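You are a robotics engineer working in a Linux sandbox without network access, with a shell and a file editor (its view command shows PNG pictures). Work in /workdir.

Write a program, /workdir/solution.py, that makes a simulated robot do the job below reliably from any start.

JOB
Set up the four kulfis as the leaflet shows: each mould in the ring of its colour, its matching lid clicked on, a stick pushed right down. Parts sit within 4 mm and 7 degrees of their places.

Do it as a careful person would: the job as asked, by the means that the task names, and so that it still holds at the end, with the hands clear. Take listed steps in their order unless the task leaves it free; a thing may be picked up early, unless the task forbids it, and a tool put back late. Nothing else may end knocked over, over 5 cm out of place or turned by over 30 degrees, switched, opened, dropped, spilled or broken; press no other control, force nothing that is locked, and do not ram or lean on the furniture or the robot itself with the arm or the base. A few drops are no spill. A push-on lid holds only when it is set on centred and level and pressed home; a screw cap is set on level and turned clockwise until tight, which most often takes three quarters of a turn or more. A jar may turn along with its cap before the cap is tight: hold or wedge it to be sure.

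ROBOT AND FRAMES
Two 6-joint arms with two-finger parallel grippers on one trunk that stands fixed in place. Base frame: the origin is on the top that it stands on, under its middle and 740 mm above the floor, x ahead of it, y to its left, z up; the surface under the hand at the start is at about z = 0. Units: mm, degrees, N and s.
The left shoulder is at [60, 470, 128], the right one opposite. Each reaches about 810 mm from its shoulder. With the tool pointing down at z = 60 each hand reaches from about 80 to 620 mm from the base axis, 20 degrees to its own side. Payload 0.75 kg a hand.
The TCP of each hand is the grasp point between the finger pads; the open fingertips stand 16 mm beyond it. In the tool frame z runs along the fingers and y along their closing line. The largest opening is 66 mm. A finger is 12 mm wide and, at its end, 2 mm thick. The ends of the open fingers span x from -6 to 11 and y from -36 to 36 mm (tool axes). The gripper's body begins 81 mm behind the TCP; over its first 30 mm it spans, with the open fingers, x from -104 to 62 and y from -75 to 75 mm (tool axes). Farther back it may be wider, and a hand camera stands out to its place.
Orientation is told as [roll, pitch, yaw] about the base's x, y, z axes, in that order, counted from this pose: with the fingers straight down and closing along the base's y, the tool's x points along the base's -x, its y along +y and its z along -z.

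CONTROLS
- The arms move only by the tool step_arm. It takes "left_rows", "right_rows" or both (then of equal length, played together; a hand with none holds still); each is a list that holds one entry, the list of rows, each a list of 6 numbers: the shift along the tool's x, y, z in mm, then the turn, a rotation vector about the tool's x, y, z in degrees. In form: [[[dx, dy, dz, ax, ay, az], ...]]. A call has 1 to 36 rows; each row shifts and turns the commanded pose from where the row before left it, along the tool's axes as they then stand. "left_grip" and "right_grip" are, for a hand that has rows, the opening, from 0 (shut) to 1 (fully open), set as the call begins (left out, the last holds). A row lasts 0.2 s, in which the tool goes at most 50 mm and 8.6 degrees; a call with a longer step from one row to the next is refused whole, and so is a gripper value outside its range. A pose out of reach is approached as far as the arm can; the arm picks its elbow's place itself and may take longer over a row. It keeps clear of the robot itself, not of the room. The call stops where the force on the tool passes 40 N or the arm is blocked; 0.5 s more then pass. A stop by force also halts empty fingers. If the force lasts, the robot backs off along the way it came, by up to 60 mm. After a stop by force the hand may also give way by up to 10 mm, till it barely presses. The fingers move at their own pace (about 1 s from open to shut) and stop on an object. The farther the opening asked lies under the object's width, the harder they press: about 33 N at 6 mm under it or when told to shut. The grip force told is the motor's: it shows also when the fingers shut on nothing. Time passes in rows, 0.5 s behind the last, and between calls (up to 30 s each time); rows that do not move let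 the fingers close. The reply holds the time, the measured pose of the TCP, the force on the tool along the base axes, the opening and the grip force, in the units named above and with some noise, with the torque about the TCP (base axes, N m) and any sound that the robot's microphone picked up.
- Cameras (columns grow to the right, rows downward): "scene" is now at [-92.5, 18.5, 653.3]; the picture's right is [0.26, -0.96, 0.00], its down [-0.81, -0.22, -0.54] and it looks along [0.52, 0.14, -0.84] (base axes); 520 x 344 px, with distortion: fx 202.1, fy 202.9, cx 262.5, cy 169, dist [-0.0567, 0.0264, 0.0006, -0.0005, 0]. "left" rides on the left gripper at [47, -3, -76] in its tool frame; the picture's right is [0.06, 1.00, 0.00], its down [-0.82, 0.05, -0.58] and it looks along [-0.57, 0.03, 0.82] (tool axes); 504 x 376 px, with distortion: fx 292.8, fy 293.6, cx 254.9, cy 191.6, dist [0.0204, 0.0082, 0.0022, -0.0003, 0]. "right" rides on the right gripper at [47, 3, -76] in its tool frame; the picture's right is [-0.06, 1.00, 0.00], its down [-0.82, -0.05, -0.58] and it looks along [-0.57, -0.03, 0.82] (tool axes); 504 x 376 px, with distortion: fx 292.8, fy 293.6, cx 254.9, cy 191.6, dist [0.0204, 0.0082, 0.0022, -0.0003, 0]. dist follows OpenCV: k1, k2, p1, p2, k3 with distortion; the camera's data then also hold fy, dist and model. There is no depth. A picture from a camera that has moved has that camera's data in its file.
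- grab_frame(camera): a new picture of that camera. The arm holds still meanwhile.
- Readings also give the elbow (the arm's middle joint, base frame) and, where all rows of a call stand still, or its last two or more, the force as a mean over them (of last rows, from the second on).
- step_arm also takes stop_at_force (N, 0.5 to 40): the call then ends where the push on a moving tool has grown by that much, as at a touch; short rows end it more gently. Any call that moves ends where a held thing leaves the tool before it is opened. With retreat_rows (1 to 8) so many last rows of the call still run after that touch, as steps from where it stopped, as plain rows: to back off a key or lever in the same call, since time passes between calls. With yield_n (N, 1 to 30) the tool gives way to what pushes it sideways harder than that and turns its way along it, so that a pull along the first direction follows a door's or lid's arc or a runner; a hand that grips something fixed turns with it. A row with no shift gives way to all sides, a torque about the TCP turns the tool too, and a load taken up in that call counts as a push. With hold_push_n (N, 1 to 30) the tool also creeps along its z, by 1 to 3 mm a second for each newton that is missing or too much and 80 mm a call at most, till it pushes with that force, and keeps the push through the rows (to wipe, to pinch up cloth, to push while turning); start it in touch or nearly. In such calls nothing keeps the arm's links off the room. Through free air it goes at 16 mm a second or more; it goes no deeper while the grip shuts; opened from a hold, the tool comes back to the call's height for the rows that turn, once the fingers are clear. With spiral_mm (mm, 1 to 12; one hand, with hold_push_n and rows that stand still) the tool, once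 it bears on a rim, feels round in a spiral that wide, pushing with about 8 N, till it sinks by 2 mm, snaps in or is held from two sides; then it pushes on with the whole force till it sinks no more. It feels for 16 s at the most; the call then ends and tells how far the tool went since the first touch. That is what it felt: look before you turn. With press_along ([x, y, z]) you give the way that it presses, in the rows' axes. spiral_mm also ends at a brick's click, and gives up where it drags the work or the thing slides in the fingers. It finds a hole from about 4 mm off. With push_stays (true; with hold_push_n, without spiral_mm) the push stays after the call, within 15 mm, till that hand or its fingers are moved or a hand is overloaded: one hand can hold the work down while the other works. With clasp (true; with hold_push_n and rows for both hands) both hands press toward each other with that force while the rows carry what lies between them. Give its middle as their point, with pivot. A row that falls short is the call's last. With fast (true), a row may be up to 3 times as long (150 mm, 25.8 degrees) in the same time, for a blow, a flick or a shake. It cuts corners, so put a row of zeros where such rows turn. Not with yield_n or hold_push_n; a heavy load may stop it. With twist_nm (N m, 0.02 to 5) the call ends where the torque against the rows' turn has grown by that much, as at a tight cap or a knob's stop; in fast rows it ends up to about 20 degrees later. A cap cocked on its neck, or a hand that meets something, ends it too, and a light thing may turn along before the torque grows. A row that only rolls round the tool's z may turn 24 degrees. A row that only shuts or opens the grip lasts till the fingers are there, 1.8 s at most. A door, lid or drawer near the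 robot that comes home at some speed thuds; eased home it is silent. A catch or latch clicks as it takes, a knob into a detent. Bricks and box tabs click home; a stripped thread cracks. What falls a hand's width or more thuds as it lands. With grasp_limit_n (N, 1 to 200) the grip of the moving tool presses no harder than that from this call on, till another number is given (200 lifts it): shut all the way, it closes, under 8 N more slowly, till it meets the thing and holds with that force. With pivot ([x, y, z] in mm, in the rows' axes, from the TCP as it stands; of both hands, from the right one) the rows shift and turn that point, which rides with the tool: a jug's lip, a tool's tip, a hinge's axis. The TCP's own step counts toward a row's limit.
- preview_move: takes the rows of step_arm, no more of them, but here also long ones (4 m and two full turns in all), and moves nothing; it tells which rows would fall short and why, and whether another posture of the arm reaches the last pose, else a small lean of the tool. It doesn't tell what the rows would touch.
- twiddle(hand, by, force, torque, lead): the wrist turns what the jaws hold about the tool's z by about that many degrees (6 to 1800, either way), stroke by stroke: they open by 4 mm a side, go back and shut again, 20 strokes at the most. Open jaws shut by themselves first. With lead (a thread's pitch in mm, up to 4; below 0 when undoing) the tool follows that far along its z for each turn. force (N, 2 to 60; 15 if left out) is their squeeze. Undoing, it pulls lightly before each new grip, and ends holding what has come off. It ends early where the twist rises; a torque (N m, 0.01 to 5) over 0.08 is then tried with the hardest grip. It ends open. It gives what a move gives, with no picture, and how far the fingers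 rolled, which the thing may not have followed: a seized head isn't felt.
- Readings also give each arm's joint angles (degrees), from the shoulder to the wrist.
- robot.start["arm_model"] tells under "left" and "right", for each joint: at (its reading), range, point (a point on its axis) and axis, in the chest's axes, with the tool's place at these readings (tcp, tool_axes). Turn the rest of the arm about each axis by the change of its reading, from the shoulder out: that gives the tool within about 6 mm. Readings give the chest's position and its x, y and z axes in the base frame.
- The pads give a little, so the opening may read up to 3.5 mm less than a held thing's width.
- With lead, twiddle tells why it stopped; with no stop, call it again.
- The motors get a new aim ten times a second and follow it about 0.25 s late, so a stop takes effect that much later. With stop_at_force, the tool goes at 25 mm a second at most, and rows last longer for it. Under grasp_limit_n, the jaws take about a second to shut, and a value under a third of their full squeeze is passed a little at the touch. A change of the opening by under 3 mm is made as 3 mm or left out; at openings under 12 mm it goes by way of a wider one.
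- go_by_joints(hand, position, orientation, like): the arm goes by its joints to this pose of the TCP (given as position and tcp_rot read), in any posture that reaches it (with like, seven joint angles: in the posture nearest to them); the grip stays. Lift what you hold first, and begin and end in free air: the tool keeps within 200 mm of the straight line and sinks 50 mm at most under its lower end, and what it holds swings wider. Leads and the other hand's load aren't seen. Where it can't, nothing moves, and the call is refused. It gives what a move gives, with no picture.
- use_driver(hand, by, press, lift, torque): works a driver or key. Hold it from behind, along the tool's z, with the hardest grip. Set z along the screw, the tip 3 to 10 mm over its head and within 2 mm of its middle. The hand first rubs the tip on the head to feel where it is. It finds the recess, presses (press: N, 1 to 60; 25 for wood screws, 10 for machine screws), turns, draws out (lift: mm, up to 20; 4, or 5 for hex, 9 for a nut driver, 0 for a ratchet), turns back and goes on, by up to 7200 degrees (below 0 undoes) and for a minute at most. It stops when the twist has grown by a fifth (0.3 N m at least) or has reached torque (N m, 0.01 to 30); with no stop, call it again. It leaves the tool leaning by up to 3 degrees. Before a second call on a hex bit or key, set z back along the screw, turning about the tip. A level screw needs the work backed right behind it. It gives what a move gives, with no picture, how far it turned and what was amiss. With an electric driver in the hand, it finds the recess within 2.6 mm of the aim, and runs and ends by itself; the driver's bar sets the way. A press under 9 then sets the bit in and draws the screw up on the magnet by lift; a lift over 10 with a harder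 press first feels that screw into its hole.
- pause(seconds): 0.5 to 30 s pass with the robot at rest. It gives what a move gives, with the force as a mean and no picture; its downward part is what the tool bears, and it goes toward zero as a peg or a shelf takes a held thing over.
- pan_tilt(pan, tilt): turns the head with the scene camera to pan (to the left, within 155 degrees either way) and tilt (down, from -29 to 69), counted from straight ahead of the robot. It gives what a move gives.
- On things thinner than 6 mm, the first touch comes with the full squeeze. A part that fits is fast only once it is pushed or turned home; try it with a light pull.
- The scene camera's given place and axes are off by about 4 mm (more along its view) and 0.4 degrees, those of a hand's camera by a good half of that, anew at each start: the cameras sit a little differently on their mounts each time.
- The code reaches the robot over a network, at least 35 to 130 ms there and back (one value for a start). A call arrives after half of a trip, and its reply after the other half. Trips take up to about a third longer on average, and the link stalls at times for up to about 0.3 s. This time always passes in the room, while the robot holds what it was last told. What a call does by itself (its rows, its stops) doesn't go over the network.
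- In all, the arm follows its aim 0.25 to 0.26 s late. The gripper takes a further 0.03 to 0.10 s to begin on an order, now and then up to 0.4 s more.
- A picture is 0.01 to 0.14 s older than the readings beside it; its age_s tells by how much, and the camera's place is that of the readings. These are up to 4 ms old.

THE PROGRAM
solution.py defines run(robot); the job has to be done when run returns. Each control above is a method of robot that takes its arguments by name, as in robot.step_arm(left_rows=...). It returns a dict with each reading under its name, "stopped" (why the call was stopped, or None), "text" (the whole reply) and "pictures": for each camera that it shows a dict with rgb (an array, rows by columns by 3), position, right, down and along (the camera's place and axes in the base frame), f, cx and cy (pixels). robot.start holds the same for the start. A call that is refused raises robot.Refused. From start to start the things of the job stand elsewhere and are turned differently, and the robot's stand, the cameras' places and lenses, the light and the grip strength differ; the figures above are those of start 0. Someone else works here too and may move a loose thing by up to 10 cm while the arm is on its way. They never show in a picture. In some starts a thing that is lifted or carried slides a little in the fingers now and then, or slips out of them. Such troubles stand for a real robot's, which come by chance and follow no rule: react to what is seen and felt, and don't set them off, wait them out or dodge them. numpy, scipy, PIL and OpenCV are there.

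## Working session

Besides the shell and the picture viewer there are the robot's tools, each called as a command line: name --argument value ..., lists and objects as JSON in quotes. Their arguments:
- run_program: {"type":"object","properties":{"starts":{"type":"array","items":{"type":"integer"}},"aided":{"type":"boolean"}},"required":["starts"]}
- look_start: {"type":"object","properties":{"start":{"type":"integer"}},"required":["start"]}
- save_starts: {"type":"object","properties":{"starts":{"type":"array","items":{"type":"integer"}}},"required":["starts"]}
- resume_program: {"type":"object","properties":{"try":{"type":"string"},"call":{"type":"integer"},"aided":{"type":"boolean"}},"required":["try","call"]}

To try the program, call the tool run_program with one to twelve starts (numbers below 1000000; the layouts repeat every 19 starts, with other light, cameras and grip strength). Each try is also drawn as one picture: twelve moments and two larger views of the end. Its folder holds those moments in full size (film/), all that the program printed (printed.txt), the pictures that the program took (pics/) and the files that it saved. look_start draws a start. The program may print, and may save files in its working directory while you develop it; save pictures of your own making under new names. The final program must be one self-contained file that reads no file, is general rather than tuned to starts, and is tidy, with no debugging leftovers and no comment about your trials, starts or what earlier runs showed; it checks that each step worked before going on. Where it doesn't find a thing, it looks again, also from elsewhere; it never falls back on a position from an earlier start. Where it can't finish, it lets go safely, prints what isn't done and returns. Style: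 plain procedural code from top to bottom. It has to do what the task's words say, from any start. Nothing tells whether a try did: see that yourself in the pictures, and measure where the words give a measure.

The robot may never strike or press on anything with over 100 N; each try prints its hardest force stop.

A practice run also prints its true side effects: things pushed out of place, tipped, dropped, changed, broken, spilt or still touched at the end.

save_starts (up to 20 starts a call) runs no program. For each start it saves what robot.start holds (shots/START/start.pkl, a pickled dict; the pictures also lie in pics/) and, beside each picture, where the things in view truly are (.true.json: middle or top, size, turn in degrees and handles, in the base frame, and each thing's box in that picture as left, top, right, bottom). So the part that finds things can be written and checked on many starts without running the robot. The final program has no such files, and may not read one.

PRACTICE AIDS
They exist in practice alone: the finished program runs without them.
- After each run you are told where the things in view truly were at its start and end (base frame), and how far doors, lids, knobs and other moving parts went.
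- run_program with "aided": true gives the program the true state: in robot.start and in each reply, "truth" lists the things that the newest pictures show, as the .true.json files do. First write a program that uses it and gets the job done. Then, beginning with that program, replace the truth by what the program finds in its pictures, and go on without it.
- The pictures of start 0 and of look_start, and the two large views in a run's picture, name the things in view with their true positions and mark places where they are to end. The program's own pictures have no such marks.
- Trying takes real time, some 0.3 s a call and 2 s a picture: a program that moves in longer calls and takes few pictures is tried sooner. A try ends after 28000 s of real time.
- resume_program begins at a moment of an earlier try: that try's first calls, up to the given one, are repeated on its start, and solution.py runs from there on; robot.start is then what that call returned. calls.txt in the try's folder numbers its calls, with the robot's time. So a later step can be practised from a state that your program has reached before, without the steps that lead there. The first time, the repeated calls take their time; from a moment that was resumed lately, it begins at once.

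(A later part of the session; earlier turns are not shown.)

run_program --starts '[7,0,8,16]' --aided true

```text
start 7: the program ran to its end; ended at 2134 s after 1432 calls; force stops 0; side effects: none; picture: runs/012_start7/film.png
truly, at the start (base frame, mm): kulfi stand middle [308.0, -4.0, 25.0], turned 163.0 degrees; mango mould middle [288.0, 412.0, 49.0], turned 79.0 degrees; bamboo stick middle [440.0, -145.0, 67.0], turned -90.0 degrees; pistachio mould middle [335.0, 269.0, 49.0], turned 81.0 degrees; bamboo stick middle [440.0, -185.0, 67.0], turned -90.0 degrees; rose mould middle [269.0, 330.0, 49.0], turned 92.0 degrees; bamboo stick middle [440.0, -225.0, 67.0], turned -90.0 degrees; chocolate mould middle [426.0, 397.0, 49.0], turned -67.0 degrees; bamboo stick middle [440.0, -265.0, 67.0], turned -90.0 degrees; yellow mould lid middle [266.0, -252.0, 20.0], turned -90.0 degrees; green mould lid middle [391.0, -144.0, 20.0], turned -78.0 degrees; pink mould lid middle [266.0, -158.0, 20.0], turned -90.0 degrees; brown mould lid middle [354.0, -252.0, 20.0], turned -90.0 degrees; stick board middle [345.0, -205.0, 17.0], turned -90.0 degrees; kulfi leaflet middle [589.0, 100.0, 133.0], turned -92.0 degrees; mould board middle [351.0, 357.0, 5.0], turned -88.0 degrees
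truly, at the end (base frame, mm): kulfi stand middle [308.0, -4.0, 25.0], turned 163.0 degrees; mango mould middle [412.0, -37.0, 47.0], turned -39.0 degrees; bamboo stick middle [440.0, -145.0, 67.0], turned -90.0 degrees; pistachio mould middle [342.0, -15.0, 47.0], turned 28.0 degrees; bamboo stick middle [440.0, -185.0, 67.0], turned -90.0 degrees; rose mould middle [275.0, 7.0, 47.0], turned 63.0 degrees; bamboo stick middle [440.0, -225.0, 67.0], turned -90.0 degrees; chocolate mould middle [205.0, 27.0, 47.0], turned -124.0 degrees; bamboo stick middle [440.0, -265.0, 67.0], turned -90.0 degrees; yellow mould lid middle [412.0, -37.0, 90.0], turned -82.0 degrees; green mould lid middle [342.0, -15.0, 90.0], turned -34.0 degrees; pink mould lid middle [275.0, 7.0, 90.0], turned -73.0 degrees; brown mould lid middle [205.0, 27.0, 90.0], turned -68.0 degrees; yellow t-shirt middle [283.0, -541.0, 32.0], its own corners (two of the hem, then the upper outer ends) [[204.0, -545.0, 1.0], [276.0, -537.0, 1.0], [332.0, -639.0, 1.0], [228.0, -464.0, 1.0]], the middle of its top edge [367.0, -564.0, 5.0], 21% lying open; mould board middle [351.0, 358.0, 5.0], turned -88.0 degrees; blue napkin middle [291.0, 668.0, 25.0], its own corners [[250.0, 676.0, 1.0], [288.0, 778.0, 1.0], [242.0, 687.0, 49.0], [357.0, 544.0, 3.0]], 21% lying open
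Not done: pink lid, brown lid, yellow stick, green stick, pink stick, brown stick

start 0: the program ran to its end; ended at 1571 s after 1026 calls; force stops 0; side effects: none; picture: runs/012_start0/film.png
truly, at the start (base frame, mm): kulfi stand middle [381.0, 124.0, 25.0], turned 45.0 degrees; mango mould middle [264.0, 530.0, 19.0], turned 51.0 degrees; bamboo stick middle [490.0, -95.0, 67.0], turned -90.0 degrees; pistachio mould middle [362.0, 429.0, 49.0], turned 84.0 degrees; bamboo stick middle [490.0, -135.0, 67.0], turned -90.0 degrees; rose mould middle [261.0, 285.0, 19.0], turned -51.0 degrees; bamboo stick middle [490.0, -175.0, 67.0], turned -90.0 degrees; chocolate mould middle [449.0, 475.0, 49.0], turned 39.0 degrees; bamboo stick middle [490.0, -215.0, 67.0], turned -90.0 degrees; yellow mould lid middle [291.0, -261.0, 16.0], turned 31.0 degrees; green mould lid middle [447.0, -90.0, 20.0], turned -2.0 degrees; pink mould lid middle [330.0, -72.0, 20.0], turned 69.0 degrees; brown mould lid middle [431.0, -193.0, 20.0], turned 161.0 degrees; stick board middle [395.0, -155.0, 17.0], turned -90.0 degrees; mould board middle [391.0, 406.0, 5.0], turned -91.0 degrees; kulfi leaflet middle [635.0, 186.0, 133.0], turned -91.0 degrees
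truly, at the end (base frame, mm): kulfi stand middle [381.0, 124.0, 25.0], turned 45.0 degrees; mango mould middle [306.0, 46.0, 47.0], turned 143.0 degrees; bamboo stick middle [490.0, -95.0, 67.0], turned -90.0 degrees; pistachio mould middle [357.0, 97.0, 47.0], turned 9.0 degrees; bamboo stick middle [490.0, -135.0, 67.0], turned -90.0 degrees; rose mould middle [407.0, 148.0, 47.0], turned -75.0 degrees; bamboo stick middle [490.0, -175.0, 67.0], turned -90.0 degrees; chocolate mould middle [458.0, 199.0, 47.0], turned 37.0 degrees; bamboo stick middle [490.0, -215.0, 67.0], turned -90.0 degrees; yellow mould lid middle [306.0, 46.0, 90.0], turned 102.0 degrees; green mould lid middle [357.0, 97.0, 90.0], turned 49.0 degrees; pink mould lid middle [407.0, 148.0, 90.0], turned 42.0 degrees; brown mould lid middle [458.0, 199.0, 90.0], turned -93.0 degrees; yellow t-shirt middle [333.0, -491.0, 32.0], its own corners (two of the hem, then the upper outer ends) [[254.0, -495.0, 1.0], [326.0, -487.0, 1.0], [382.0, -589.0, 1.0], [278.0, -414.0, 1.0]], the middle of its top edge [417.0, -514.0, 5.0], 21% lying open; mould board middle [391.0, 406.0, 5.0], turned -91.0 degrees; blue napkin middle [342.0, 718.0, 25.0], its own corners [[300.0, 726.0, 1.0], [338.0, 828.0, 1.0], [292.0, 737.0, 49.0], [407.0, 594.0, 3.0]], 21% lying open
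Not done: pink lid, brown lid, yellow stick, green stick, pink stick, brown stick

start 8: the program ran to its end; ended at 2182 s after 1481 calls; force stops 0; side effects: none; picture: runs/012_start8/film.png
truly, at the start (base frame, mm): kulfi stand middle [354.0, 173.0, 25.0], turned -60.0 degrees; mango mould middle [316.0, 537.0, 49.0], turned 48.0 degrees; bamboo stick middle [440.0, -45.0, 67.0], turned -90.0 degrees; pistachio mould middle [462.0, 343.0, 19.0], turned 179.0 degrees; bamboo stick middle [440.0, -85.0, 67.0], turned -90.0 degrees; rose mould middle [341.0, 400.0, 49.0], turned 35.0 degrees; bamboo stick middle [440.0, -125.0, 67.0], turned -90.0 degrees; chocolate mould middle [411.0, 480.0, 49.0], turned -120.0 degrees; bamboo stick middle [440.0, -165.0, 67.0], turned -90.0 degrees; yellow mould lid middle [243.0, -202.0, 17.0], turned -57.0 degrees; green mould lid middle [354.0, -58.0, 20.0], turned -90.0 degrees; pink mould lid middle [274.0, -53.0, 20.0], turned -5.0 degrees; brown mould lid middle [380.0, -206.0, 18.0], turned -147.0 degrees; stick board middle [345.0, -105.0, 17.0], turned -90.0 degrees; kulfi leaflet middle [582.0, 151.0, 133.0], turned -89.0 degrees; mould board middle [344.0, 465.0, 5.0], turned -83.0 degrees
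truly, at the end (base frame, mm): kulfi stand middle [354.0, 173.0, 25.0], turned -60.0 degrees; mango mould middle [299.0, 267.0, 47.0], turned -5.0 degrees; bamboo stick middle [440.0, -45.0, 67.0], turned -90.0 degrees; pistachio mould middle [335.0, 204.0, 47.0], turned 54.0 degrees; bamboo stick middle [440.0, -85.0, 67.0], turned -90.0 degrees; rose mould middle [373.0, 142.0, 47.0], turned -5.0 degrees; bamboo stick middle [440.0, -125.0, 67.0], turned -90.0 degrees; chocolate mould middle [407.0, 78.0, 47.0], turned -164.0 degrees; bamboo stick middle [440.0, -165.0, 67.0], turned -90.0 degrees; yellow mould lid middle [299.0, 267.0, 90.0], turned 84.0 degrees; green mould lid middle [335.0, 204.0, 90.0], turned 46.0 degrees; pink mould lid middle [373.0, 142.0, 90.0], turned 95.0 degrees; brown mould lid middle [407.0, 78.0, 90.0], turned -51.0 degrees; yellow t-shirt middle [283.0, -441.0, 32.0], its own corners (two of the hem, then the upper outer ends) [[204.0, -445.0, 1.0], [276.0, -437.0, 1.0], [332.0, -539.0, 1.0], [228.0, -364.0, 1.0]], the middle of its top edge [367.0, -464.0, 5.0], 21% lying open; mould board middle [344.0, 465.0, 5.0], turned -83.0 degrees; blue napkin middle [291.0, 768.0, 25.0], its own corners [[250.0, 776.0, 1.0], [288.0, 878.0, 1.0], [242.0, 787.0, 49.0], [357.0, 644.0, 3.0]], 21% lying open
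Not done: yellow lid, pink lid, yellow stick, green stick, pink stick, brown stick

start 16: the program ran to its end; ended at 401 s after 208 calls; force stops 0; side effects: none; picture: runs/012_start16/film.png
truly, at the start (base frame, mm): kulfi stand middle [296.0, 143.0, 25.0], turned 173.0 degrees; mango mould middle [259.0, 439.0, 49.0], turned 161.0 degrees; bamboo stick middle [440.0, -145.0, 67.0], turned -90.0 degrees; pistachio mould middle [427.0, 385.0, 49.0], turned 174.0 degrees; bamboo stick middle [440.0, -185.0, 67.0], turned -90.0 degrees; rose mould middle [331.0, 215.0, 23.0], turned 170.0 degrees; bamboo stick middle [440.0, -225.0, 67.0], turned -90.0 degrees; chocolate mould middle [454.0, 503.0, 20.0], turned 8.0 degrees; bamboo stick middle [440.0, -265.0, 67.0], turned -90.0 degrees; yellow mould lid middle [266.0, -252.0, 20.0], turned -90.0 degrees; green mould lid middle [354.0, -158.0, 20.0], turned -90.0 degrees; pink mould lid middle [266.0, -158.0, 20.0], turned -90.0 degrees; brown mould lid middle [347.0, -292.0, 20.0], turned 2.0 degrees; stick board middle [345.0, -205.0, 17.0], turned -90.0 degrees; kulfi leaflet middle [571.0, 135.0, 133.0], turned -91.0 degrees; mould board middle [351.0, 366.0, 5.0], turned -88.0 degrees
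truly, at the end (base frame, mm): kulfi stand middle [296.0, 143.0, 25.0], turned 173.0 degrees; mango mould middle [402.0, 131.0, 47.0], turned 122.0 degrees; bamboo stick middle [440.0, -145.0, 67.0], turned -90.0 degrees; pistachio mould middle [330.0, 139.0, 47.0], turned -14.0 degrees; bamboo stick middle [440.0, -185.0, 67.0], turned -90.0 degrees; rose mould middle [261.0, 146.0, 47.0], turned -44.0 degrees; bamboo stick middle [440.0, -225.0, 67.0], turned -90.0 degrees; chocolate mould middle [454.0, 503.0, 20.0], turned 8.0 degrees; bamboo stick middle [440.0, -265.0, 67.0], turned -90.0 degrees; yellow mould lid middle [266.0, -252.0, 20.0], turned -90.0 degrees; green mould lid middle [354.0, -158.0, 20.0], turned -90.0 degrees; pink mould lid middle [266.0, -158.0, 20.0], turned -90.0 degrees; brown mould lid middle [347.0, -292.0, 20.0], turned 2.0 degrees; yellow t-shirt middle [283.0, -541.0, 32.0], its own corners (two of the hem, then the upper outer ends) [[204.0, -545.0, 1.0], [276.0, -537.0, 1.0], [332.0, -639.0, 1.0], [228.0, -464.0, 1.0]], the middle of its top edge [367.0, -564.0, 5.0], 21% lying open; mould board middle [351.0, 366.0, 5.0], turned -88.0 degrees; blue napkin middle [291.0, 668.0, 25.0], its own corners [[250.0, 676.0, 1.0], [288.0, 778.0, 1.0], [242.0, 687.0, 49.0], [357.0, 544.0, 3.0]], 21% lying open
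Not done: brown mould, yellow lid, green lid, pink lid, brown lid, yellow stick, green stick, pink stick, brown stick
```

```bash
cd /workdir; ls; ls runs | tail -20; wc -l src/*.py dev/*.py
```

```text
__pycache__
dev
pics
py
runs
shots
solution.py
src
start0
v
009_start0
009_start1
009_start10
009_start11
009_start2
009_start3
009_start4
009_start5
009_start6
009_start7
009_start8
009_start9
010_start7
010_start9
011_start7
011_start9
012_start0
012_start16
012_start7
012_start8
   186 src/p1_base.py
   131 src/p2_motion.py
   304 src/p3_vision.py
   138 src/p4_plan.py
    77 src/p5_calibrate.py
   212 src/p6_find.py
    93 src/p7_grasp.py
   234 src/p8_handle.py
   148 src/p9_run.py
    38 dev/base0.py
    51 dev/devlog.py
    46 dev/errmodel.py
    24 dev/fake.py
    36 dev/fing.py
    62 dev/fit_stand0.py
    43 dev/fric.py
    23 dev/jm.py
    31 dev/kin.py
  1574 dev/lib.py
    15 dev/mont.py
    30 dev/off.py
    25 dev/reach.py
     9 dev/sub.py
    31 dev/t_collect.py
    23 dev/t_creep.py
     4 dev/t_full.py
    51 dev/t_job1.py
    14 dev/t_over.py
    34 dev/t_settle.py
    30 dev/vis0.py
  3717 total
```

```bash
cd /workdir; cat src/p1*.py src/p2*.py
```

```text
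"""Set up four kulfis: every mould into its ring, then the lids clicked on, then the sticks pushed down.

Millimetres, degrees, newtons. A part's pose is its foot (middle of its underside) and its up axis.
A hand's pose is the middle between its fingertips and the tool's axes.
"""
import cv2
import numpy as np
from scipy.optimize import least_squares
from scipy.spatial import cKDTree
from scipy.spatial.transform import Rotation

# ---------------------------------------------------------------- the robot

HANDS = ("left", "right")
OTHER = {"left": "right", "right": "left"}
MIRROR = {"left": -1.0, "right": 1.0}
UPPER_ARM, ELBOW_BEND, FOREARM, WRIST_TO_TCP = 305.94, 11.31, 300.0, 199.7
JOINT_LOW = np.array([-100.0, -75.0, 24.0, -150.0, 18.0, -168.0])
JOINT_HIGH = np.array([120.0, 64.0, 150.0, 150.0, 121.0, 168.0])
TIP_IN_TOOL = np.array([3.5, 0.0, 16.0])
FULL_GAP = 66.0
TOOL_DOWN = np.diag([-1.0, 1.0, -1.0])
UP = np.array([0.0, 0.0, 1.0])
LENS = ("f", "fy", "cx", "cy", "dist")
FINGERTIP_EDGES = np.array([[(4.8, 2.5, -1.0), (9.0, 10.5, -21.0), (-1, 0, 0)],        # from, to, way into the finger
                            [(3.5, 0.0, -0.1), (-3.5, 0.0, 0.2), (0, 1, 0)],
                            [(-5.9, 0.0, -2.5), (-9.0, 0.0, -21.0), (1, 0, 0)]])
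SAG = np.array([0.0, 0.155, 0.17, 0.0, 0.4, 0.0])             # degrees a joint gives per N m of its own weight
STICTION = np.array([0.26, 0.2, 0.42, 0.12, 0.15, 0.2])       # degrees a moving joint trails its command
STIFFNESS = np.array([3.6, 3.6, 4.8, 1.4, 1.4, 0.8])          # N m for each degree that a joint is held back
STICTION_PER_NM = np.array([0.0, 0.07, 0.0, 0.0, 0.0, 0.0])

# ---------------------------------------------------------------- the kit

COLOURS = ("yellow", "green", "pink", "brown")                # in their order along the stand
STICKS = [("stick", number) for number in range(4)]           # the other parts are named (kind, colour)
RING_PITCH, RING_OUTER, RING_INNER = 72.0, 29.85, 21.8
STAND_HALF, STAND_TOP, BOARD_TOP = np.array([150.0, 40.0]), 49.0, 9.0
RAIL_TOP = 33.0
LEAFLET_FOOT, LEAFLET_LEAN = 485.0, 0.7                       # the leaflet stands no nearer than this slope
HEIGHT = {"mould": 80.0, "lid": 21.0, "stick": 115.0}
PIVOT = {"mould": 58.0, "lid": 12.0, "stick": 70.0, "stand": STAND_TOP, "ring": 0.0, "fingers": 0.0}   # best-seen height
SOLIDS = {      # from height, to height, radius below, radius above
    "mould": [(0.0, 65.0, 15.5, 23.0), (65.0, 80.0, 23.0, 23.0)], "lid": [(0.0, 12.0, 27.0, 27.0), (12.0, 21.0, 8.0, 8.0)],
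    "stick": [(0.0, 115.0, 3.0, 3.0)], "socket": [(0.0, RAIL_TOP, 19.0, 19.0)],
    "pole": [(0.0, 700.0, 35.0, 35.0)], "base": [(0.0, 40.0, 110.0, 110.0), (40.0, 170.0, 70.0, 70.0)],
}
PROFILES = {    # corners from foot to top: radius, height, whether the next face is coloured, whether the corner shows
    "mould": [(0.0, 0.0, 0, 0), (15.5, 0.0, 0, 1), (21.4, 52.1, 1, 1), (22.9, 65.0, 0, 1), (22.9, 80.0, 0, 0),
              (21.8, 80.0, 0, 0), (21.8, 76.0, 0, 0)],
    "lid": [(0.0, 0.0, 1, 0), (26.4, 0.0, 1, 1), (26.6, 12.5, 1, 1), (8.0, 12.5, 1, 1), (8.0, 21.0, 1, 1),
            (5.3, 21.0, 1, 1), (3.8, 16.5, 0, 0)],
    "stick": [(0.0, 0.0, 1, 0), (1.6, 0.0, 1, 0), (3.0, 3.0, 1, 0), (3.0, 112.0, 1, 0), (1.6, 115.0, 1, 0),
              (0.0, 115.0, 1, 0)],
}
TINTS = {       # hue, its half width, and the least saturation, in log-ratio colour space
    "yellow": (-77.0, 15.0, 0.36), "green": (-118.0, 25.0, 0.22), "pink": (26.0, 28.0, 0.12),
    "brown": (-36.0, 28.0, 0.15), "wood": (-64.0, 17.0, 0.18),
}
SUPPORT = {"stand": 0.6, "mould": 0.62, "lid": 0.66, "stick": 0.78}   # the least share of found edges for a sighting
EDGES = {"stand": 170, "mould": 85, "lid": 80, "stick": 45}           # and the least number of edge points in view
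HOME = {"mould": 7.0, "lid": 79.5, "stick": 19.5}                     # the height of each part's foot when it is home
MOUTH = {"mould": STAND_TOP, "lid": 87.0, "stick": 100.5}              # the height at which its foot goes in
GRASP = {       # height of the fingers' lowest corner, their reach past the axis, width, opening, lift at the goal
    "mould": (59.0, 12.0, 45.8, 66.0, 80.0), "lid": (14.0, 6.0, 16.0, 34.0, 45.0), "stick": (93.0, 6.0, 6.0, 26.0, 115.0),
}
DESCENT = {"mould": (43, 34, 20, 8), "lid": (87, 83, 80.5), "stick": (100, 96, 91, 70, 45, 26, 19)}    # heights of the foot
STAND_OFF, RELAY_COST = 50.0, 6.0
TILTS = np.arange(-90.0, 91.0, 10.0)
TABLE_SPOTS = [(380, 520), (380, 300), (250, 400), (420, -330), (420, -120), (280, -220), (240, 580), (240, 220),
               (260, -400), (260, -40), (420, 90), (190, 90), (430, 660), (180, -220), (170, 330), (400, -500)]

arms = {}       # per hand: command, readings and calibration
world = {}      # the robot, the last reply and all that has been seen


# ---------------------------------------------------------------- geometry

def unit(v):
    v = np.asarray(v, float)
    return v / np.maximum(np.linalg.norm(v, axis=-1, keepdims=True), 1e-9)


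def length(v):
    return np.linalg.norm(v, axis=-1)


def angle(a, b):
    return np.degrees(np.arccos(np.clip((unit(a) * unit(b)).sum(-1), -1, 1)))


def turn(vector):
    return Rotation.from_rotvec(vector, degrees=True).as_matrix()


def turn_vector(matrix):
    return Rotation.from_matrix(matrix).as_rotvec(degrees=True)


def about(axis, degrees):
    """Rotation matrices about base axis 0, 1 or 2, for any array of angles."""
    a = np.radians(np.asarray(degrees, float))
    i, j = (axis + 1) % 3, (axis + 2) % 3
    m = np.zeros(a.shape + (3, 3))
    m[..., axis, axis] = 1
    m[..., i, i] = m[..., j, j] = np.cos(a)
    m[..., j, i], m[..., i, j] = np.sin(a), -np.sin(a)
    return m


def frame_of(axis):
    """Axes whose z is the given direction."""
    z = unit(axis)
    x = unit(np.cross([0.0, 1.0, 0.0], z) if abs(z[2]) > 0.7 else np.cross(UP, z))
    return np.stack([x, np.cross(z, x), z], -1)


def spokes(count):
    a = np.arange(count) * 2 * np.pi / count
    return np.c_[np.cos(a), np.sin(a), np.zeros(count)]


# ---------------------------------------------------------------- kinematics

def shoulder(hand):
    return np.array([60.0, -470.0 * MIRROR[hand], 127.9])


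def chain(hand, q):
    """TCP, tool axes, and the point and axis of every joint."""
    s = MIRROR[hand]
    waist = about(2, s * q[..., 0])
    elbow = shoulder(hand) + (waist @ about(1, q[..., 1] + ELBOW_BEND))[..., 2] * UPPER_ARM
    forearm = waist @ about(1, q[..., 1] + q[..., 2])
    wrist = elbow + forearm[..., 2] * FOREARM
    rolled = forearm @ about(2, s * q[..., 3])
    tool = rolled @ about(1, q[..., 4]) @ about(2, s * q[..., 5])
    base = np.broadcast_to(shoulder(hand), wrist.shape)
    points = np.stack([base, base, elbow, wrist, wrist, wrist], -2)
    axes = np.stack([s * waist[..., 2], waist[..., 1], waist[..., 1],
                     s * forearm[..., 2], rolled[..., 1], s * tool[..., 2]], -2)
    return wrist + tool[..., 2] * WRIST_TO_TCP, tool, points, axes


def solve_joints(hand, tcp, tool):
    """Joint angles for TCP poses, elbow up; NaN where the arm is too short."""
    s = MIRROR[hand]
    w = tcp - tool[..., 2] * WRIST_TO_TCP - shoulder(hand)
    d = length(w)
    with np.errstate(invalid="ignore"):
        lift = np.degrees(np.arccos((UPPER_ARM ** 2 + d * d - FOREARM ** 2) / (2 * UPPER_ARM * d)))
        fold = np.degrees(np.arccos((d * d - UPPER_ARM ** 2 - FOREARM ** 2) / (2 * UPPER_ARM * FOREARM)))
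    heading = np.degrees(np.arctan2(w[..., 1], w[..., 0]))
    lean = angle(w, UP) - lift
    m = np.swapaxes(about(2, heading) @ about(1, lean + fold), -1, -2) @ tool
    wrist = np.degrees([s * np.arctan2(m[..., 1, 2], m[..., 0, 2]), np.arccos(np.clip(m[..., 2, 2], -1, 1)),
                        s * np.arctan2(m[..., 2, 1], -m[..., 2, 0])])
    return np.stack([s * heading, lean - ELBOW_BEND, fold + ELBOW_BEND, *wrist], -1)


def hand_pose(hand, q=None):
    """Where the fingertips truly are at these joint readings (default: the present ones)."""
    arm = arms[hand]
    tcp, tool = chain(hand, (arm["q"] if q is None else q) + arm["zero"])[:2]
    return tcp + tool @ arm["tip"], tool


def joints_for(hand, tip, tool):
    arm = arms[hand]
    return solve_joints(hand, tip - tool @ arm["tip"], tool) - arm["zero"]


def joint_margin(q):
    """Degrees to the nearest limit of the range in use; negative where out of it."""
    return np.nan_to_num(np.minimum(q - JOINT_LOW, JOINT_HIGH - q).min(-1), nan=-99.0)


def weight_torques(hand, q):
    tcp, tool, points, axes = chain(hand, q)
    torques = np.zeros(6)
    for mass, centre, joints in ((0.8, (points[1] + points[2]) / 2, 2), (0.75, (points[2] + points[3]) / 2, 4),
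                                 (0.9, points[3] + tool[:, 2] * 70, 6)):
        torques[:joints] -= np.cross(axes, centre - points)[:joints, 2] * mass * 9.81e-3
    return torques


# ---------------------------------------------------------------- motion

def take_readings(reply):
    world["reply"] = reply
    world["heard"] += str(reply.get("heard", ""))
    for hand in HANDS:
        tool = Rotation.from_euler("xyz", reply[hand + "_tcp_rot"], degrees=True).as_matrix() @ TOOL_DOWN
        q = solve_joints(hand, np.array(reply[hand + "_position"], float), tool)
        told = np.delete(np.array(reply[hand + "_joint angles"], float), 2)
        arms[hand]["q"] = q if np.abs(q - told).max() < 1.5 else told
        arms[hand]["gap"] = reply[hand + "_finger_gap"]
        arms[hand]["force"] = np.array(reply.get(hand + "_mean force", reply[hand + "_force"]), float)


def sag(hand, q):
    return -SAG * weight_torques(hand, q)


def stiction(hand, q):
    return STICTION + STICTION_PER_NM * np.abs(weight_torques(hand, q))


def send(hand, commands, **options):
    """Play joint commands as rows. True if the call ran through."""
    arm = arms[hand]
    tcp, tool = chain(hand, np.array([arm["command"], *commands]))[:2]
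    back = np.swapaxes(tool[:-1], 1, 2)
    rows = np.c_[(back @ np.diff(tcp, axis=0)[..., None])[..., 0], turn_vector(back @ tool[1:])]
    reply = world["robot"].step_arm(**{hand + "_rows": [rows.tolist()]}, **options)
    take_readings(reply)
    arm["command"] = np.array(commands[-1])
    if reply["stopped"] or any("out of reach" in key for key in reply):
        arm["command"] = arm["q"].copy()
        return False
    return True


def follow(hand, path, speed=36.0, rest=0):
    """Go through joint poses at up to speed mm a row, leading each joint by its sag and friction."""
    arm = arms[hand]
    began = previous = arm["q"]
    command, rows = arm["command"], []
    for q in path:
        way = np.clip((q - previous) / 0.08, -1, 1)
        goal = q + sag(hand, q) + arm["bias"] + way * stiction(hand, q)
        tcp, tool = chain(hand, np.linspace(command, goal, 9))[:2]
        turned = length(turn_vector(np.swapaxes(tool[:-1], 1, 2) @ tool[1:])).max()
        count = int(max(length(np.diff(tcp, axis=0)).max() * 8 / speed, turned * 8 / 7.5)) + 1
        rows += list(np.linspace(command, goal, count + 1)[1:])
        began, previous, command = previous, q, goal
    rows += [command] * rest
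    for first in range(0, len(rows), 36):
        if not send(hand, rows[first:first + 36]):
            return False
    arm["moved"] = arm["q"] - began
    return True


def learn_bias(hand):
    """After a move in free air: take over what the sag and friction model has missed."""
    arm = arms[hand]
    q, moved = arm["q"], arm["moved"]
    lead, band = arm["command"] - q - sag(hand, q), stiction(hand, q)
    slid = np.abs(moved) > 0.12
    seen = np.where(slid, lead - np.sign(moved) * band, np.clip(arm["bias"], lead - band, lead + band))
    arm["bias"] += 0.6 * (seen - arm["bias"])


def settle(hand, tip, tool, within=0.8, point=np.zeros(3), tries=7):
    """Bring a point that rides on the hand onto its goal, by the joint readings. Returns what is left."""
    goal = joints_for(hand, tip, tool)
    for attempt in range(tries + 1):
        now, axes = hand_pose(hand)
        left = length(now + axes @ point - tip - tool @ point)
        if attempt == tries or (left < within and length(turn_vector(axes @ tool.T)) < within + 0.5):
            break
        if np.isnan(goal).any() or not follow(hand, [goal], speed=12.0):
            return np.inf
        learn_bias(hand)
    return left


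def straight(hand, tip, tool, step=12.0):
    """Joint poses along the straight line from the hand to this pose."""
    now, axes = hand_pose(hand)
    twist = turn_vector(tool @ axes.T)
    count = int(max(length(tip - now) / step, length(twist) / 6)) + 1
    t = np.linspace(0, 1, count + 1)[1:, None]
    return joints_for(hand, now + (tip - now) * t, turn(twist * t) @ axes)


def slide(hand, tip, tool, speed=12.0):
    path = straight(hand, tip, tool, speed * 0.7)
    return not np.isnan(path).any() and follow(hand, path, speed)


def grip(hand, gap, **options):
    arm = arms[hand]
    send(hand, [arm["command"]] * 2, **{hand + "_grip": float(np.clip(gap / FULL_GAP, 0, 1))}, **options)
    for _ in range(4):
        before = arm["gap"]
        if abs(before - gap) < 1.0:
            break
        send(hand, [arm["command"]])
        if abs(arm["gap"] - before) < 0.3:
            break
    return arm["gap"]


def wake(robot):
    """The first command is the level pose, from which the soft arms have sagged a little."""
    world.clear()
    world.update(robot=robot, white={}, stand=None, calibration=np.zeros(27), parts={}, sockets=[],
                 seated={}, done=set(), lost={}, heard="")
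    for hand in HANDS:
        arms[hand] = dict(zero=np.zeros(6), tip=TIP_IN_TOOL.copy(), bias=np.zeros(6), moved=np.zeros(6), held=None,
                          planned=[])
    take_readings(robot.start)
    for hand in HANDS:
        arm = arms[hand]
        tcp, tool = chain(hand, arm["q"])[:2]
        picture = robot.start["pictures"][hand]
        axes = np.array([picture["right"], picture["down"], picture["along"]]).T
        arm["mount"] = (tool.T @ (picture["position"] - tcp), turn(turn_vector(tool.T @ axes)))
        arm["given mount"] = arm["mount"]
        arm["lens"] = {key: picture[key] for key in LENS}
        arm["command"] = arm["q"] + sag(hand, arm["q"])
        if length(turn_vector(tool @ TOOL_DOWN)) < 3:
            arm["command"] = solve_joints(hand, tcp + UP * 9, TOOL_DOWN)
```

```bash
cd /workdir; cat src/p3*.py
```

```text
# ---------------------------------------------------------------- pictures

def camera_pose(hand, q):
    arm = arms[hand]
    tcp, tool = chain(hand, q + arm["zero"])[:2]
    return tcp + tool @ arm["mount"][0], tool @ arm["mount"][1]


def project(picture, points):
    """Pixels of base-frame points; what lies behind the lens falls far outside the picture."""
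    p = (points - picture["eye"]) @ picture["axes"]
    depth = np.maximum(p[..., 2], 1.0)
    x, y = p[..., 0] / depth, p[..., 1] / depth
    k1, k2, p1, p2 = picture["dist"][:4]
    r = np.minimum(x * x + y * y, 3.0)
    stretch = 1 + r * (k1 + r * k2)
    return np.stack([picture["f"] * (x * stretch + 2 * p1 * x * y + p2 * (r + 2 * x * x)) + picture["cx"],
                     picture["fy"] * (y * stretch + 2 * p2 * x * y + p1 * (r + 2 * y * y)) + picture["cy"]], -1)


def sample(image, pixels):
    """The image between its pixels; zero outside it."""
    flat = pixels.reshape(-1, 2).astype(np.float32)
    block = np.resize(flat, (len(flat) // 1000 + 1, 1000, 2))
    values = cv2.remap(image, block, None, cv2.INTER_LINEAR).reshape((-1,) + image.shape[2:])
    return values[:len(flat)].reshape(pixels.shape[:-1] + image.shape[2:])


def white_of(rgb):
    """The camera's colour cast, from the brighter half of a picture, which is table and paper."""
    pixels = rgb.reshape(-1, 3) + 2.0
    least = pixels.min(1)
    bright = pixels[(least >= np.percentile(least, 55)) & (pixels.max(1) < 250)]
    return np.exp(np.median(np.log(bright / bright[:, 1:2]), 0)) if len(bright) else np.ones(3)


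def tint_maps(rgb, white):
    level = np.log(cv2.GaussianBlur(rgb, (0, 0), 0.6) / white.astype(np.float32) + 6)
    u, v = level[..., 0] - level[..., 1], level[..., 2] - level[..., 1]
    hue, strength = np.degrees(np.arctan2(v, u)), np.hypot(u, v)
    return {name: np.clip((width - np.abs(hue - middle)) / 6, 0, 1) * np.clip(2 * strength / least - 1.5, 0, 1)
            for name, (middle, width, least) in TINTS.items()}


def blank(area, picture, points):
    """Clear the part of the area that the hull of the points covers in the picture."""
    ahead = points[(points - picture["eye"]) @ picture["axes"][:, 2] > 8]
    if len(ahead) > 2:
        cv2.fillConvexPoly(area, cv2.convexHull(project(picture, ahead).astype(np.int32)), 0)


def open_area(picture):
    """1 where the picture is not hidden by fingers."""
    area = np.ones(picture["rgb"].shape[:2], np.float32)
    for hand in HANDS:
        tip, tool = hand_pose(hand)
        for finger in finger_pieces(arms[hand]["gap"]):
            blank(area, picture, tip + finger @ tool.T)
    return cv2.erode(area, np.ones((5, 5)), borderValue=0)


def develop(camera, shot):
    picture = {key: shot[key] for key in LENS}
    picture.update(camera=camera, rgb=np.asarray(shot["rgb"], np.float32))
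    if camera in HANDS:
        picture.update(q=arms[camera]["q"], gap=arms[camera]["gap"])
        picture["eye"], picture["axes"] = camera_pose(camera, picture["q"])
    else:
        picture["eye"] = np.array(shot["position"], float)
        picture["axes"] = turn(turn_vector(np.array([shot["right"], shot["down"], shot["along"]]).T))
    casts = world["white"].setdefault(camera, [])
    casts.append(white_of(picture["rgb"]))
    picture["tint"] = tint_maps(picture["rgb"], np.median(casts, 0))
    picture["open"] = open_area(picture)
    return picture


def take_picture(camera):
    return develop(camera, world["robot"].grab_frame(camera=camera)["pictures"][camera])


# ---------------------------------------------------------------- fitting outlines to pictures

def outline(kind, eye):
    """The edges of a part seen from eye, in its own frame: points, their directions, the way into the part's
    face, and whether that face is coloured against something else."""
    corners = np.array(PROFILES[kind], float)
    steps = np.diff(corners[:, :2], axis=0)
    normals = unit(steps[:, ::-1] * [1, -1])
    radial = spokes(48)
    around = np.cross(UP, radial)
    edges = []
    for i in range(1, len(corners) - 1):
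        points = radial * corners[i, 0] + UP * corners[i, 1]
        facing = [(unit(eye - points) * (radial * normals[j, 0] + UP * normals[j, 1])).sum(1) for j in (i - 1, i)]
        bulges = normals[i - 1] @ steps[i] < 0
        for face, way, mine, other in ((i - 1, -1, *facing), (i, 1, *facing[::-1])):
            painted, other_painted = corners[face, 2], corners[face - way, 2]
            owns_crease = corners[i, 3] > 0 and (painted, way) > (other_painted, -way)
            keep = (mine > 0.12) & np.where(other > 0.12, owns_crease, bulges)
            inward = way * unit(radial * steps[face, 0] + UP * steps[face, 1])
            coloured = painted * np.maximum(other <= 0.12, 1 - other_painted) * (corners[i, 0] > 9 or kind == "stick")
            edges.append(np.c_[points, around, inward, coloured][keep][::int(1 + 12 / (corners[i, 0] + 1))])
    for i in np.flatnonzero(steps[:, 1] > 5):
        count = int(steps[i, 1] / 3)
        r, z = (corners[i, :2] + steps[i] * (np.arange(count)[:, None] + 0.5) / count).T
        cosine = (r[0] - normals[i, 1] / normals[i, 0] * (eye[2] - z[0])) / max(length(eye[:2]), 1e-6)
        for side in (-1, 1) * bool(abs(cosine) < 0.9 and (r[0] > 9 or kind == "stick")):
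            out = about(2, np.degrees(np.arctan2(eye[1], eye[0]) + side * np.arccos(cosine)))[:, 0]
            rest = np.r_[unit(out * steps[i, 0] + UP * steps[i, 1]), -out, corners[i, 2]]
            edges.append(np.c_[r[:, None] * out + z[:, None] * UP, np.tile(rest, (count, 1))])
    return np.vstack(edges)


def edges_of(thing, picture):
    """The edges of a part or of the stand's rings in the base frame, as (colour, edges) groups."""
    foot, axes = thing["foot"], thing["axes"]
    if thing["kind"] == "stand":
        radial = spokes(48)
        groups = [(colour, np.c_[ring_offset(colour) + UP * STAND_TOP + radial * r, np.cross(UP, radial),
                                 radial * way, np.ones(48)])
                  for colour in COLOURS for r, way in ((RING_OUTER, -1), (RING_INNER, 1))]
    elif thing["kind"] == "fingers":
        lines = [np.c_[np.linspace(a, b, 12) + [0, picture["gap"] / 2, 0], np.tile(np.r_[unit(b - a), way, 0], (12, 1))]
                 for a, b, way in FINGERTIP_EDGES]
        groups = [("wood", np.vstack(lines) * np.r_[[1, side, 1] * 3, 1]) for side in (-1, 1)]
    else:
        groups = [(thing["tint"], outline(thing["kind"], (picture["eye"] - foot) @ axes))]
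    placed = [(tint, np.c_[foot + e[:, :3] @ axes.T, e[:, 3:6] @ axes.T, e[:, 6:9] @ axes.T, e[:, 9]])
              for tint, e in groups]
    return [(tint, e[e[:, 2] > thing.get("hidden below", -50)]) for tint, e in placed]


def ring_offset(colour):
    return np.array([(COLOURS.index(colour) - 1.5) * RING_PITCH, 0.0, 0.0])


def hidden(points, eye, others):
    """Which points have one of the other things between them and the eye."""
    rays = points[:, None] + unit(eye - points)[:, None] * np.arange(2.0, 170.0, 6.0)[:, None]
    blocked = np.zeros(len(points), bool)
    for other in others if len(points) else ():
        if distance_to(other, rays[len(rays) // 2]).min() < 130:
            blocked |= (distance_to(other, rays) < -0.3).any(1)
    return blocked


def measure_edges(picture, tint, edges, reach):
    """Look for each edge within reach pixels. For those in view: the point, how its pixel moves across the edge
    as the point moves, how far off the edge was found, and how sure that is (0 if none was found)."""
    pixels = project(picture, edges[:, :3])
    along = unit(project(picture, edges[:, :3] + edges[:, 3:6] * 0.1) - pixels)
    across = along[:, ::-1] * [1, -1]
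    across *= -np.sign((across * (project(picture, edges[:, :3] + edges[:, 6:9] * 0.1) - pixels)).sum(1))[:, None]
    shown = np.all([sample(picture["open"], pixels + across * s) > 0.9 for s in (-2, 2)], 0)
    points, painted, pixels, across = edges[shown, :3], edges[shown, 9] > 0, pixels[shown], across[shown]
    offsets = np.arange(-reach - 3, reach + 3.1, 0.5)
    line = pixels[:, None] + across[:, None] * offsets[:, None]
    rgb, colour = sample(picture["rgb"], line), sample(picture["tint"][tint], line)
    contrast = length(rgb[:, 8:-4] - rgb[:, 4:-8])
    drop = np.maximum(colour[:, :-12], colour[:, 2:-10]) - np.minimum(colour[:, 12:], colour[:, 10:-2])
    free = sample(picture["open"], line[:, 6:-6]) > 0.9
    strength = np.where(painted[:, None], np.clip(drop * 2 - 0.4, 0, 1), 1) * contrast * free
    best = (strength * (1 - 0.5 * (offsets[6:-6] / (reach + 0.5)) ** 2)).argmax(1)
    row = np.arange(len(points))
    window = rgb[row[:, None], best[:, None] + np.arange(2, 11)]
    step = window[:, -1] - window[:, 0]
    share = ((window - window[:, :1]) * step[:, None]).sum(2) / np.maximum((step * step).sum(1), 1)[:, None]
    found = offsets[6 + best] + (0.5 - np.clip(share, 0, 1)).sum(1) * 0.5
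    sure = np.clip(strength[row, best] / np.where(painted, 20, 30) - 0.35, 0, 1) * np.where(painted, 1, 0.5)
    slope = np.stack([((project(picture, points + nudge * 0.1) - pixels) * across).sum(1) * 10
                      for nudge in np.eye(3)], 1)
    return points, slope, found, sure, painted


def fit(thing, pictures, spread, reaches=(9, 6, 4, 2, 2), others=()):
    """The thing moved so that its outline lies on the edges in the pictures. spread tells how far it may shift and
    turn (3 + 3, base axes). The result tells its support (the share of its edges that were found) and covariance."""
    fitted = dict(thing, support=0.0, seen=0, covariance=np.diag(np.square(spread)))
    prior = np.diag(1 / np.square(spread))
    middle = UP * PIVOT[thing["kind"]]
    for reach in reaches:
        found = [measure_edges(picture, tint, edges[~hidden(edges[:, :3], picture["eye"], others)], reach)
                 for picture in pictures for tint, edges in edges_of(fitted, picture)]
        points, slope, off, sure, painted = (np.concatenate(column) for column in zip(*found))
        if (sure > 0).sum() < 12:
            return dict(thing, support=0.0, seen=len(sure), covariance=np.diag(np.square(spread)))
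        centre = fitted["foot"] + fitted["axes"] @ middle
        slope = np.c_[slope, np.radians(np.cross(points - centre, slope))]
        gone = np.r_[centre - thing["foot"] - thing["axes"] @ middle, turn_vector(fitted["axes"] @ thing["axes"].T)]
        change = np.zeros(6)
        for scale in np.geomspace(max(reach / 2.5, 0.6), max(reach / 8, 0.35), 5):
            weight = sure / (1 + ((off - slope @ change) / scale) ** 2) / (scale + 0.3) ** 2
            information = slope.T @ (slope * weight[:, None]) + prior
            change = np.linalg.solve(information, slope.T @ (weight * off) - prior @ gone)
        axes = turn(change[3:]) @ fitted["axes"]
        on_edge = (sure > 0.1) & (np.abs(off - slope @ change) < 1.0)
        fitted.update(foot=centre + change[:3] - axes @ middle, axes=axes, seen=len(sure),
                      covariance=np.linalg.inv(information), support=np.average(on_edge, weights=0.5 + 0.5 * painted))
    return fitted


# ---------------------------------------------------------------- searching pictures

def pattern(kind):
    """Sample points on and around a part: place, outward normal (zero: always counts), +1 coloured or -1 not."""
    def band(radius, height, sign, normal_up=None, count=12):
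        radial = spokes(count)
        normal = radial if normal_up is None else np.tile(UP * normal_up, (count, 1))
        return np.c_[radial * radius + UP * height, normal, np.full(count, sign)]

    if kind == "mould":
        return np.vstack([band(20.6, 58, 1, count=20), band(10, 78, 1, 1, 3), band(18.5, 40, -1), band(22.5, 74, -1),
                          band(31, 62, -1, 0, 6)])
    if kind == "lid":
        return np.vstack([band(22, 12, 1, 0), band(13, 12, 1, 0, 6), band(35, 8, -1, 0, 16)])
    if kind == "ring":
        return np.vstack([band(26, 0, 1, 0), band(35, 0, -1, 0, 6), band(13, 0, -1, 0, 3)])
    heights = np.linspace(32, 111, 7)
    return np.vstack([band(0, z, 1, 0, 1) for z in heights] + [band(8, z, -1, 0, 5) for z in heights[::3]]
                     + [band(0, z, -1, 0, 1) for z in (122, 125, 128, 132)])


def match(picture, tint, samples, feet, axes):
    """For each pose, how well a colour pattern agrees with the picture (1 at best)."""
    points = feet[:, None] + samples[:, :3] @ np.swapaxes(axes, -1, -2)
    normals = samples[:, 3:6] @ np.swapaxes(axes, -1, -2)
    facing = ((picture["eye"] - points) * normals).sum(-1) >= 0.2 * length(picture["eye"] - feet)[:, None] * length(normals)
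    pixels = project(picture, points)
    counts = facing * sample(picture["open"], pixels)
    colour = sample(picture["tint"][tint], pixels) * counts
    on, off = samples[:, 6] > 0, samples[:, 6] < 0
    enough = np.maximum(counts[:, on].sum(1), 0.7 * facing[:, on].sum(1) + 0.5)
    return colour[:, on].sum(1) / enough - colour[:, off].sum(1) / (counts[:, off].sum(1) + 0.5)


def table_cells(picture, tint, height, spacing, around):
    """Places on a level grid over the table that have this colour within around mm of them in the picture."""
    x, y = np.meshgrid(np.arange(70, 580, spacing), np.arange(-640, 740, spacing))
    cells = np.c_[x.ravel(), y.ravel(), np.full(x.size, height)]
    colour = (picture["tint"][tint] * picture["open"] > 0.4).astype(np.uint8)
    apart = cv2.distanceTransform(1 - colour, cv2.DIST_L2, 3)
    pixels = project(picture, cells)
    near = sample(apart, pixels) * length(cells - picture["eye"]) / picture["f"] < around
    return cells[near & (sample(np.ones_like(apart), pixels) > 0.9)]


def best_apart(candidates, count, apart):
    """The best-scoring candidates that lie at least apart mm from each other."""
    kept = []
    for candidate in sorted(candidates, key=lambda c: -c["score"]):
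        if len(kept) < count and all(length(middle_of(candidate) - middle_of(k)) > apart for k in kept):
            kept.append(candidate)
    return kept


def middle_of(thing):
    return thing["foot"] + thing["axes"][:, 2] * PIVOT[thing["kind"]]


def search_stand(picture):
    """The stand pose whose four rings agree best with the picture."""
    best = dict(name="stand", kind="stand", score=0.0)
    rings, level, yaws = pattern("ring"), np.eye(3), about(2, np.arange(0, 360, 2.0))
    for colour in COLOURS[:3]:
        cells = table_cells(picture, colour, STAND_TOP, 3, RING_OUTER)
        scores = match(picture, colour, rings, cells, level)
        found = [dict(kind="ring", foot=cells[i], axes=level, score=scores[i]) for i in np.argsort(-scores)[:300]]
        for ring in best_apart(found, 4, 15):
            middles = ring["foot"] - yaws @ ring_offset(colour)
            total = np.mean([match(picture, c, rings, middles + yaws @ ring_offset(c), level) for c in COLOURS], 0)
            if total.max() > best["score"]:
                best.update(score=total.max(), foot=middles[total.argmax()] * [1, 1, 0], axes=yaws[total.argmax()])
    return best


def resting_poses(kind):
    """The ways a loose part can rest, in groups of (height of its middle, axes): upright, and lying."""
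    floors = (0.0, BOARD_TOP)
    upright = [(floor + PIVOT[kind], np.eye(3)) for floor in (floors if kind == "mould" else floors[1:])]
    if kind == "lid":
        return [upright]
    slope, rest, step = (84.0, 25.0, 12) if kind == "mould" else (90.0, 7.0, 4)
    return [upright, [(rest, about(2, yaw) @ about(1, slope)) for yaw in range(0, 180, step)]]


def search(picture, kind, tint, count, lying):
    """The likeliest poses of a loose part in the picture. A lying mould is offered both ways round."""
    samples, guesses = pattern(kind), []
    spacing, around = (2.0, 1.5) if kind == "stick" else (4.0, 5.0)
    for poses in resting_poses(kind)[:1 + lying]:
        found, cells = [], {height: table_cells(picture, tint, height, spacing, around) for height in dict(poses)}
        for height, axes in poses:
            feet = cells[height] - axes[:, 2] * PIVOT[kind]
            scores = match(picture, tint, samples, feet, axes)
            found += [dict(kind=kind, tint=tint, foot=feet[i], axes=axes, score=scores[i])
                      for i in np.argsort(-scores)[:60] if scores[i] > 0.25]
        guesses += best_apart(found, count, 25)
    flipped = [dict(guess, axes=about(2, 180) @ guess["axes"],
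                    foot=middle_of(guess) - about(2, 180) @ guess["axes"][:, 2] * PIVOT[kind])
               for guess in guesses if kind == "mould" and guess["axes"][2, 2] < 0.5]
    return guesses + flipped
```

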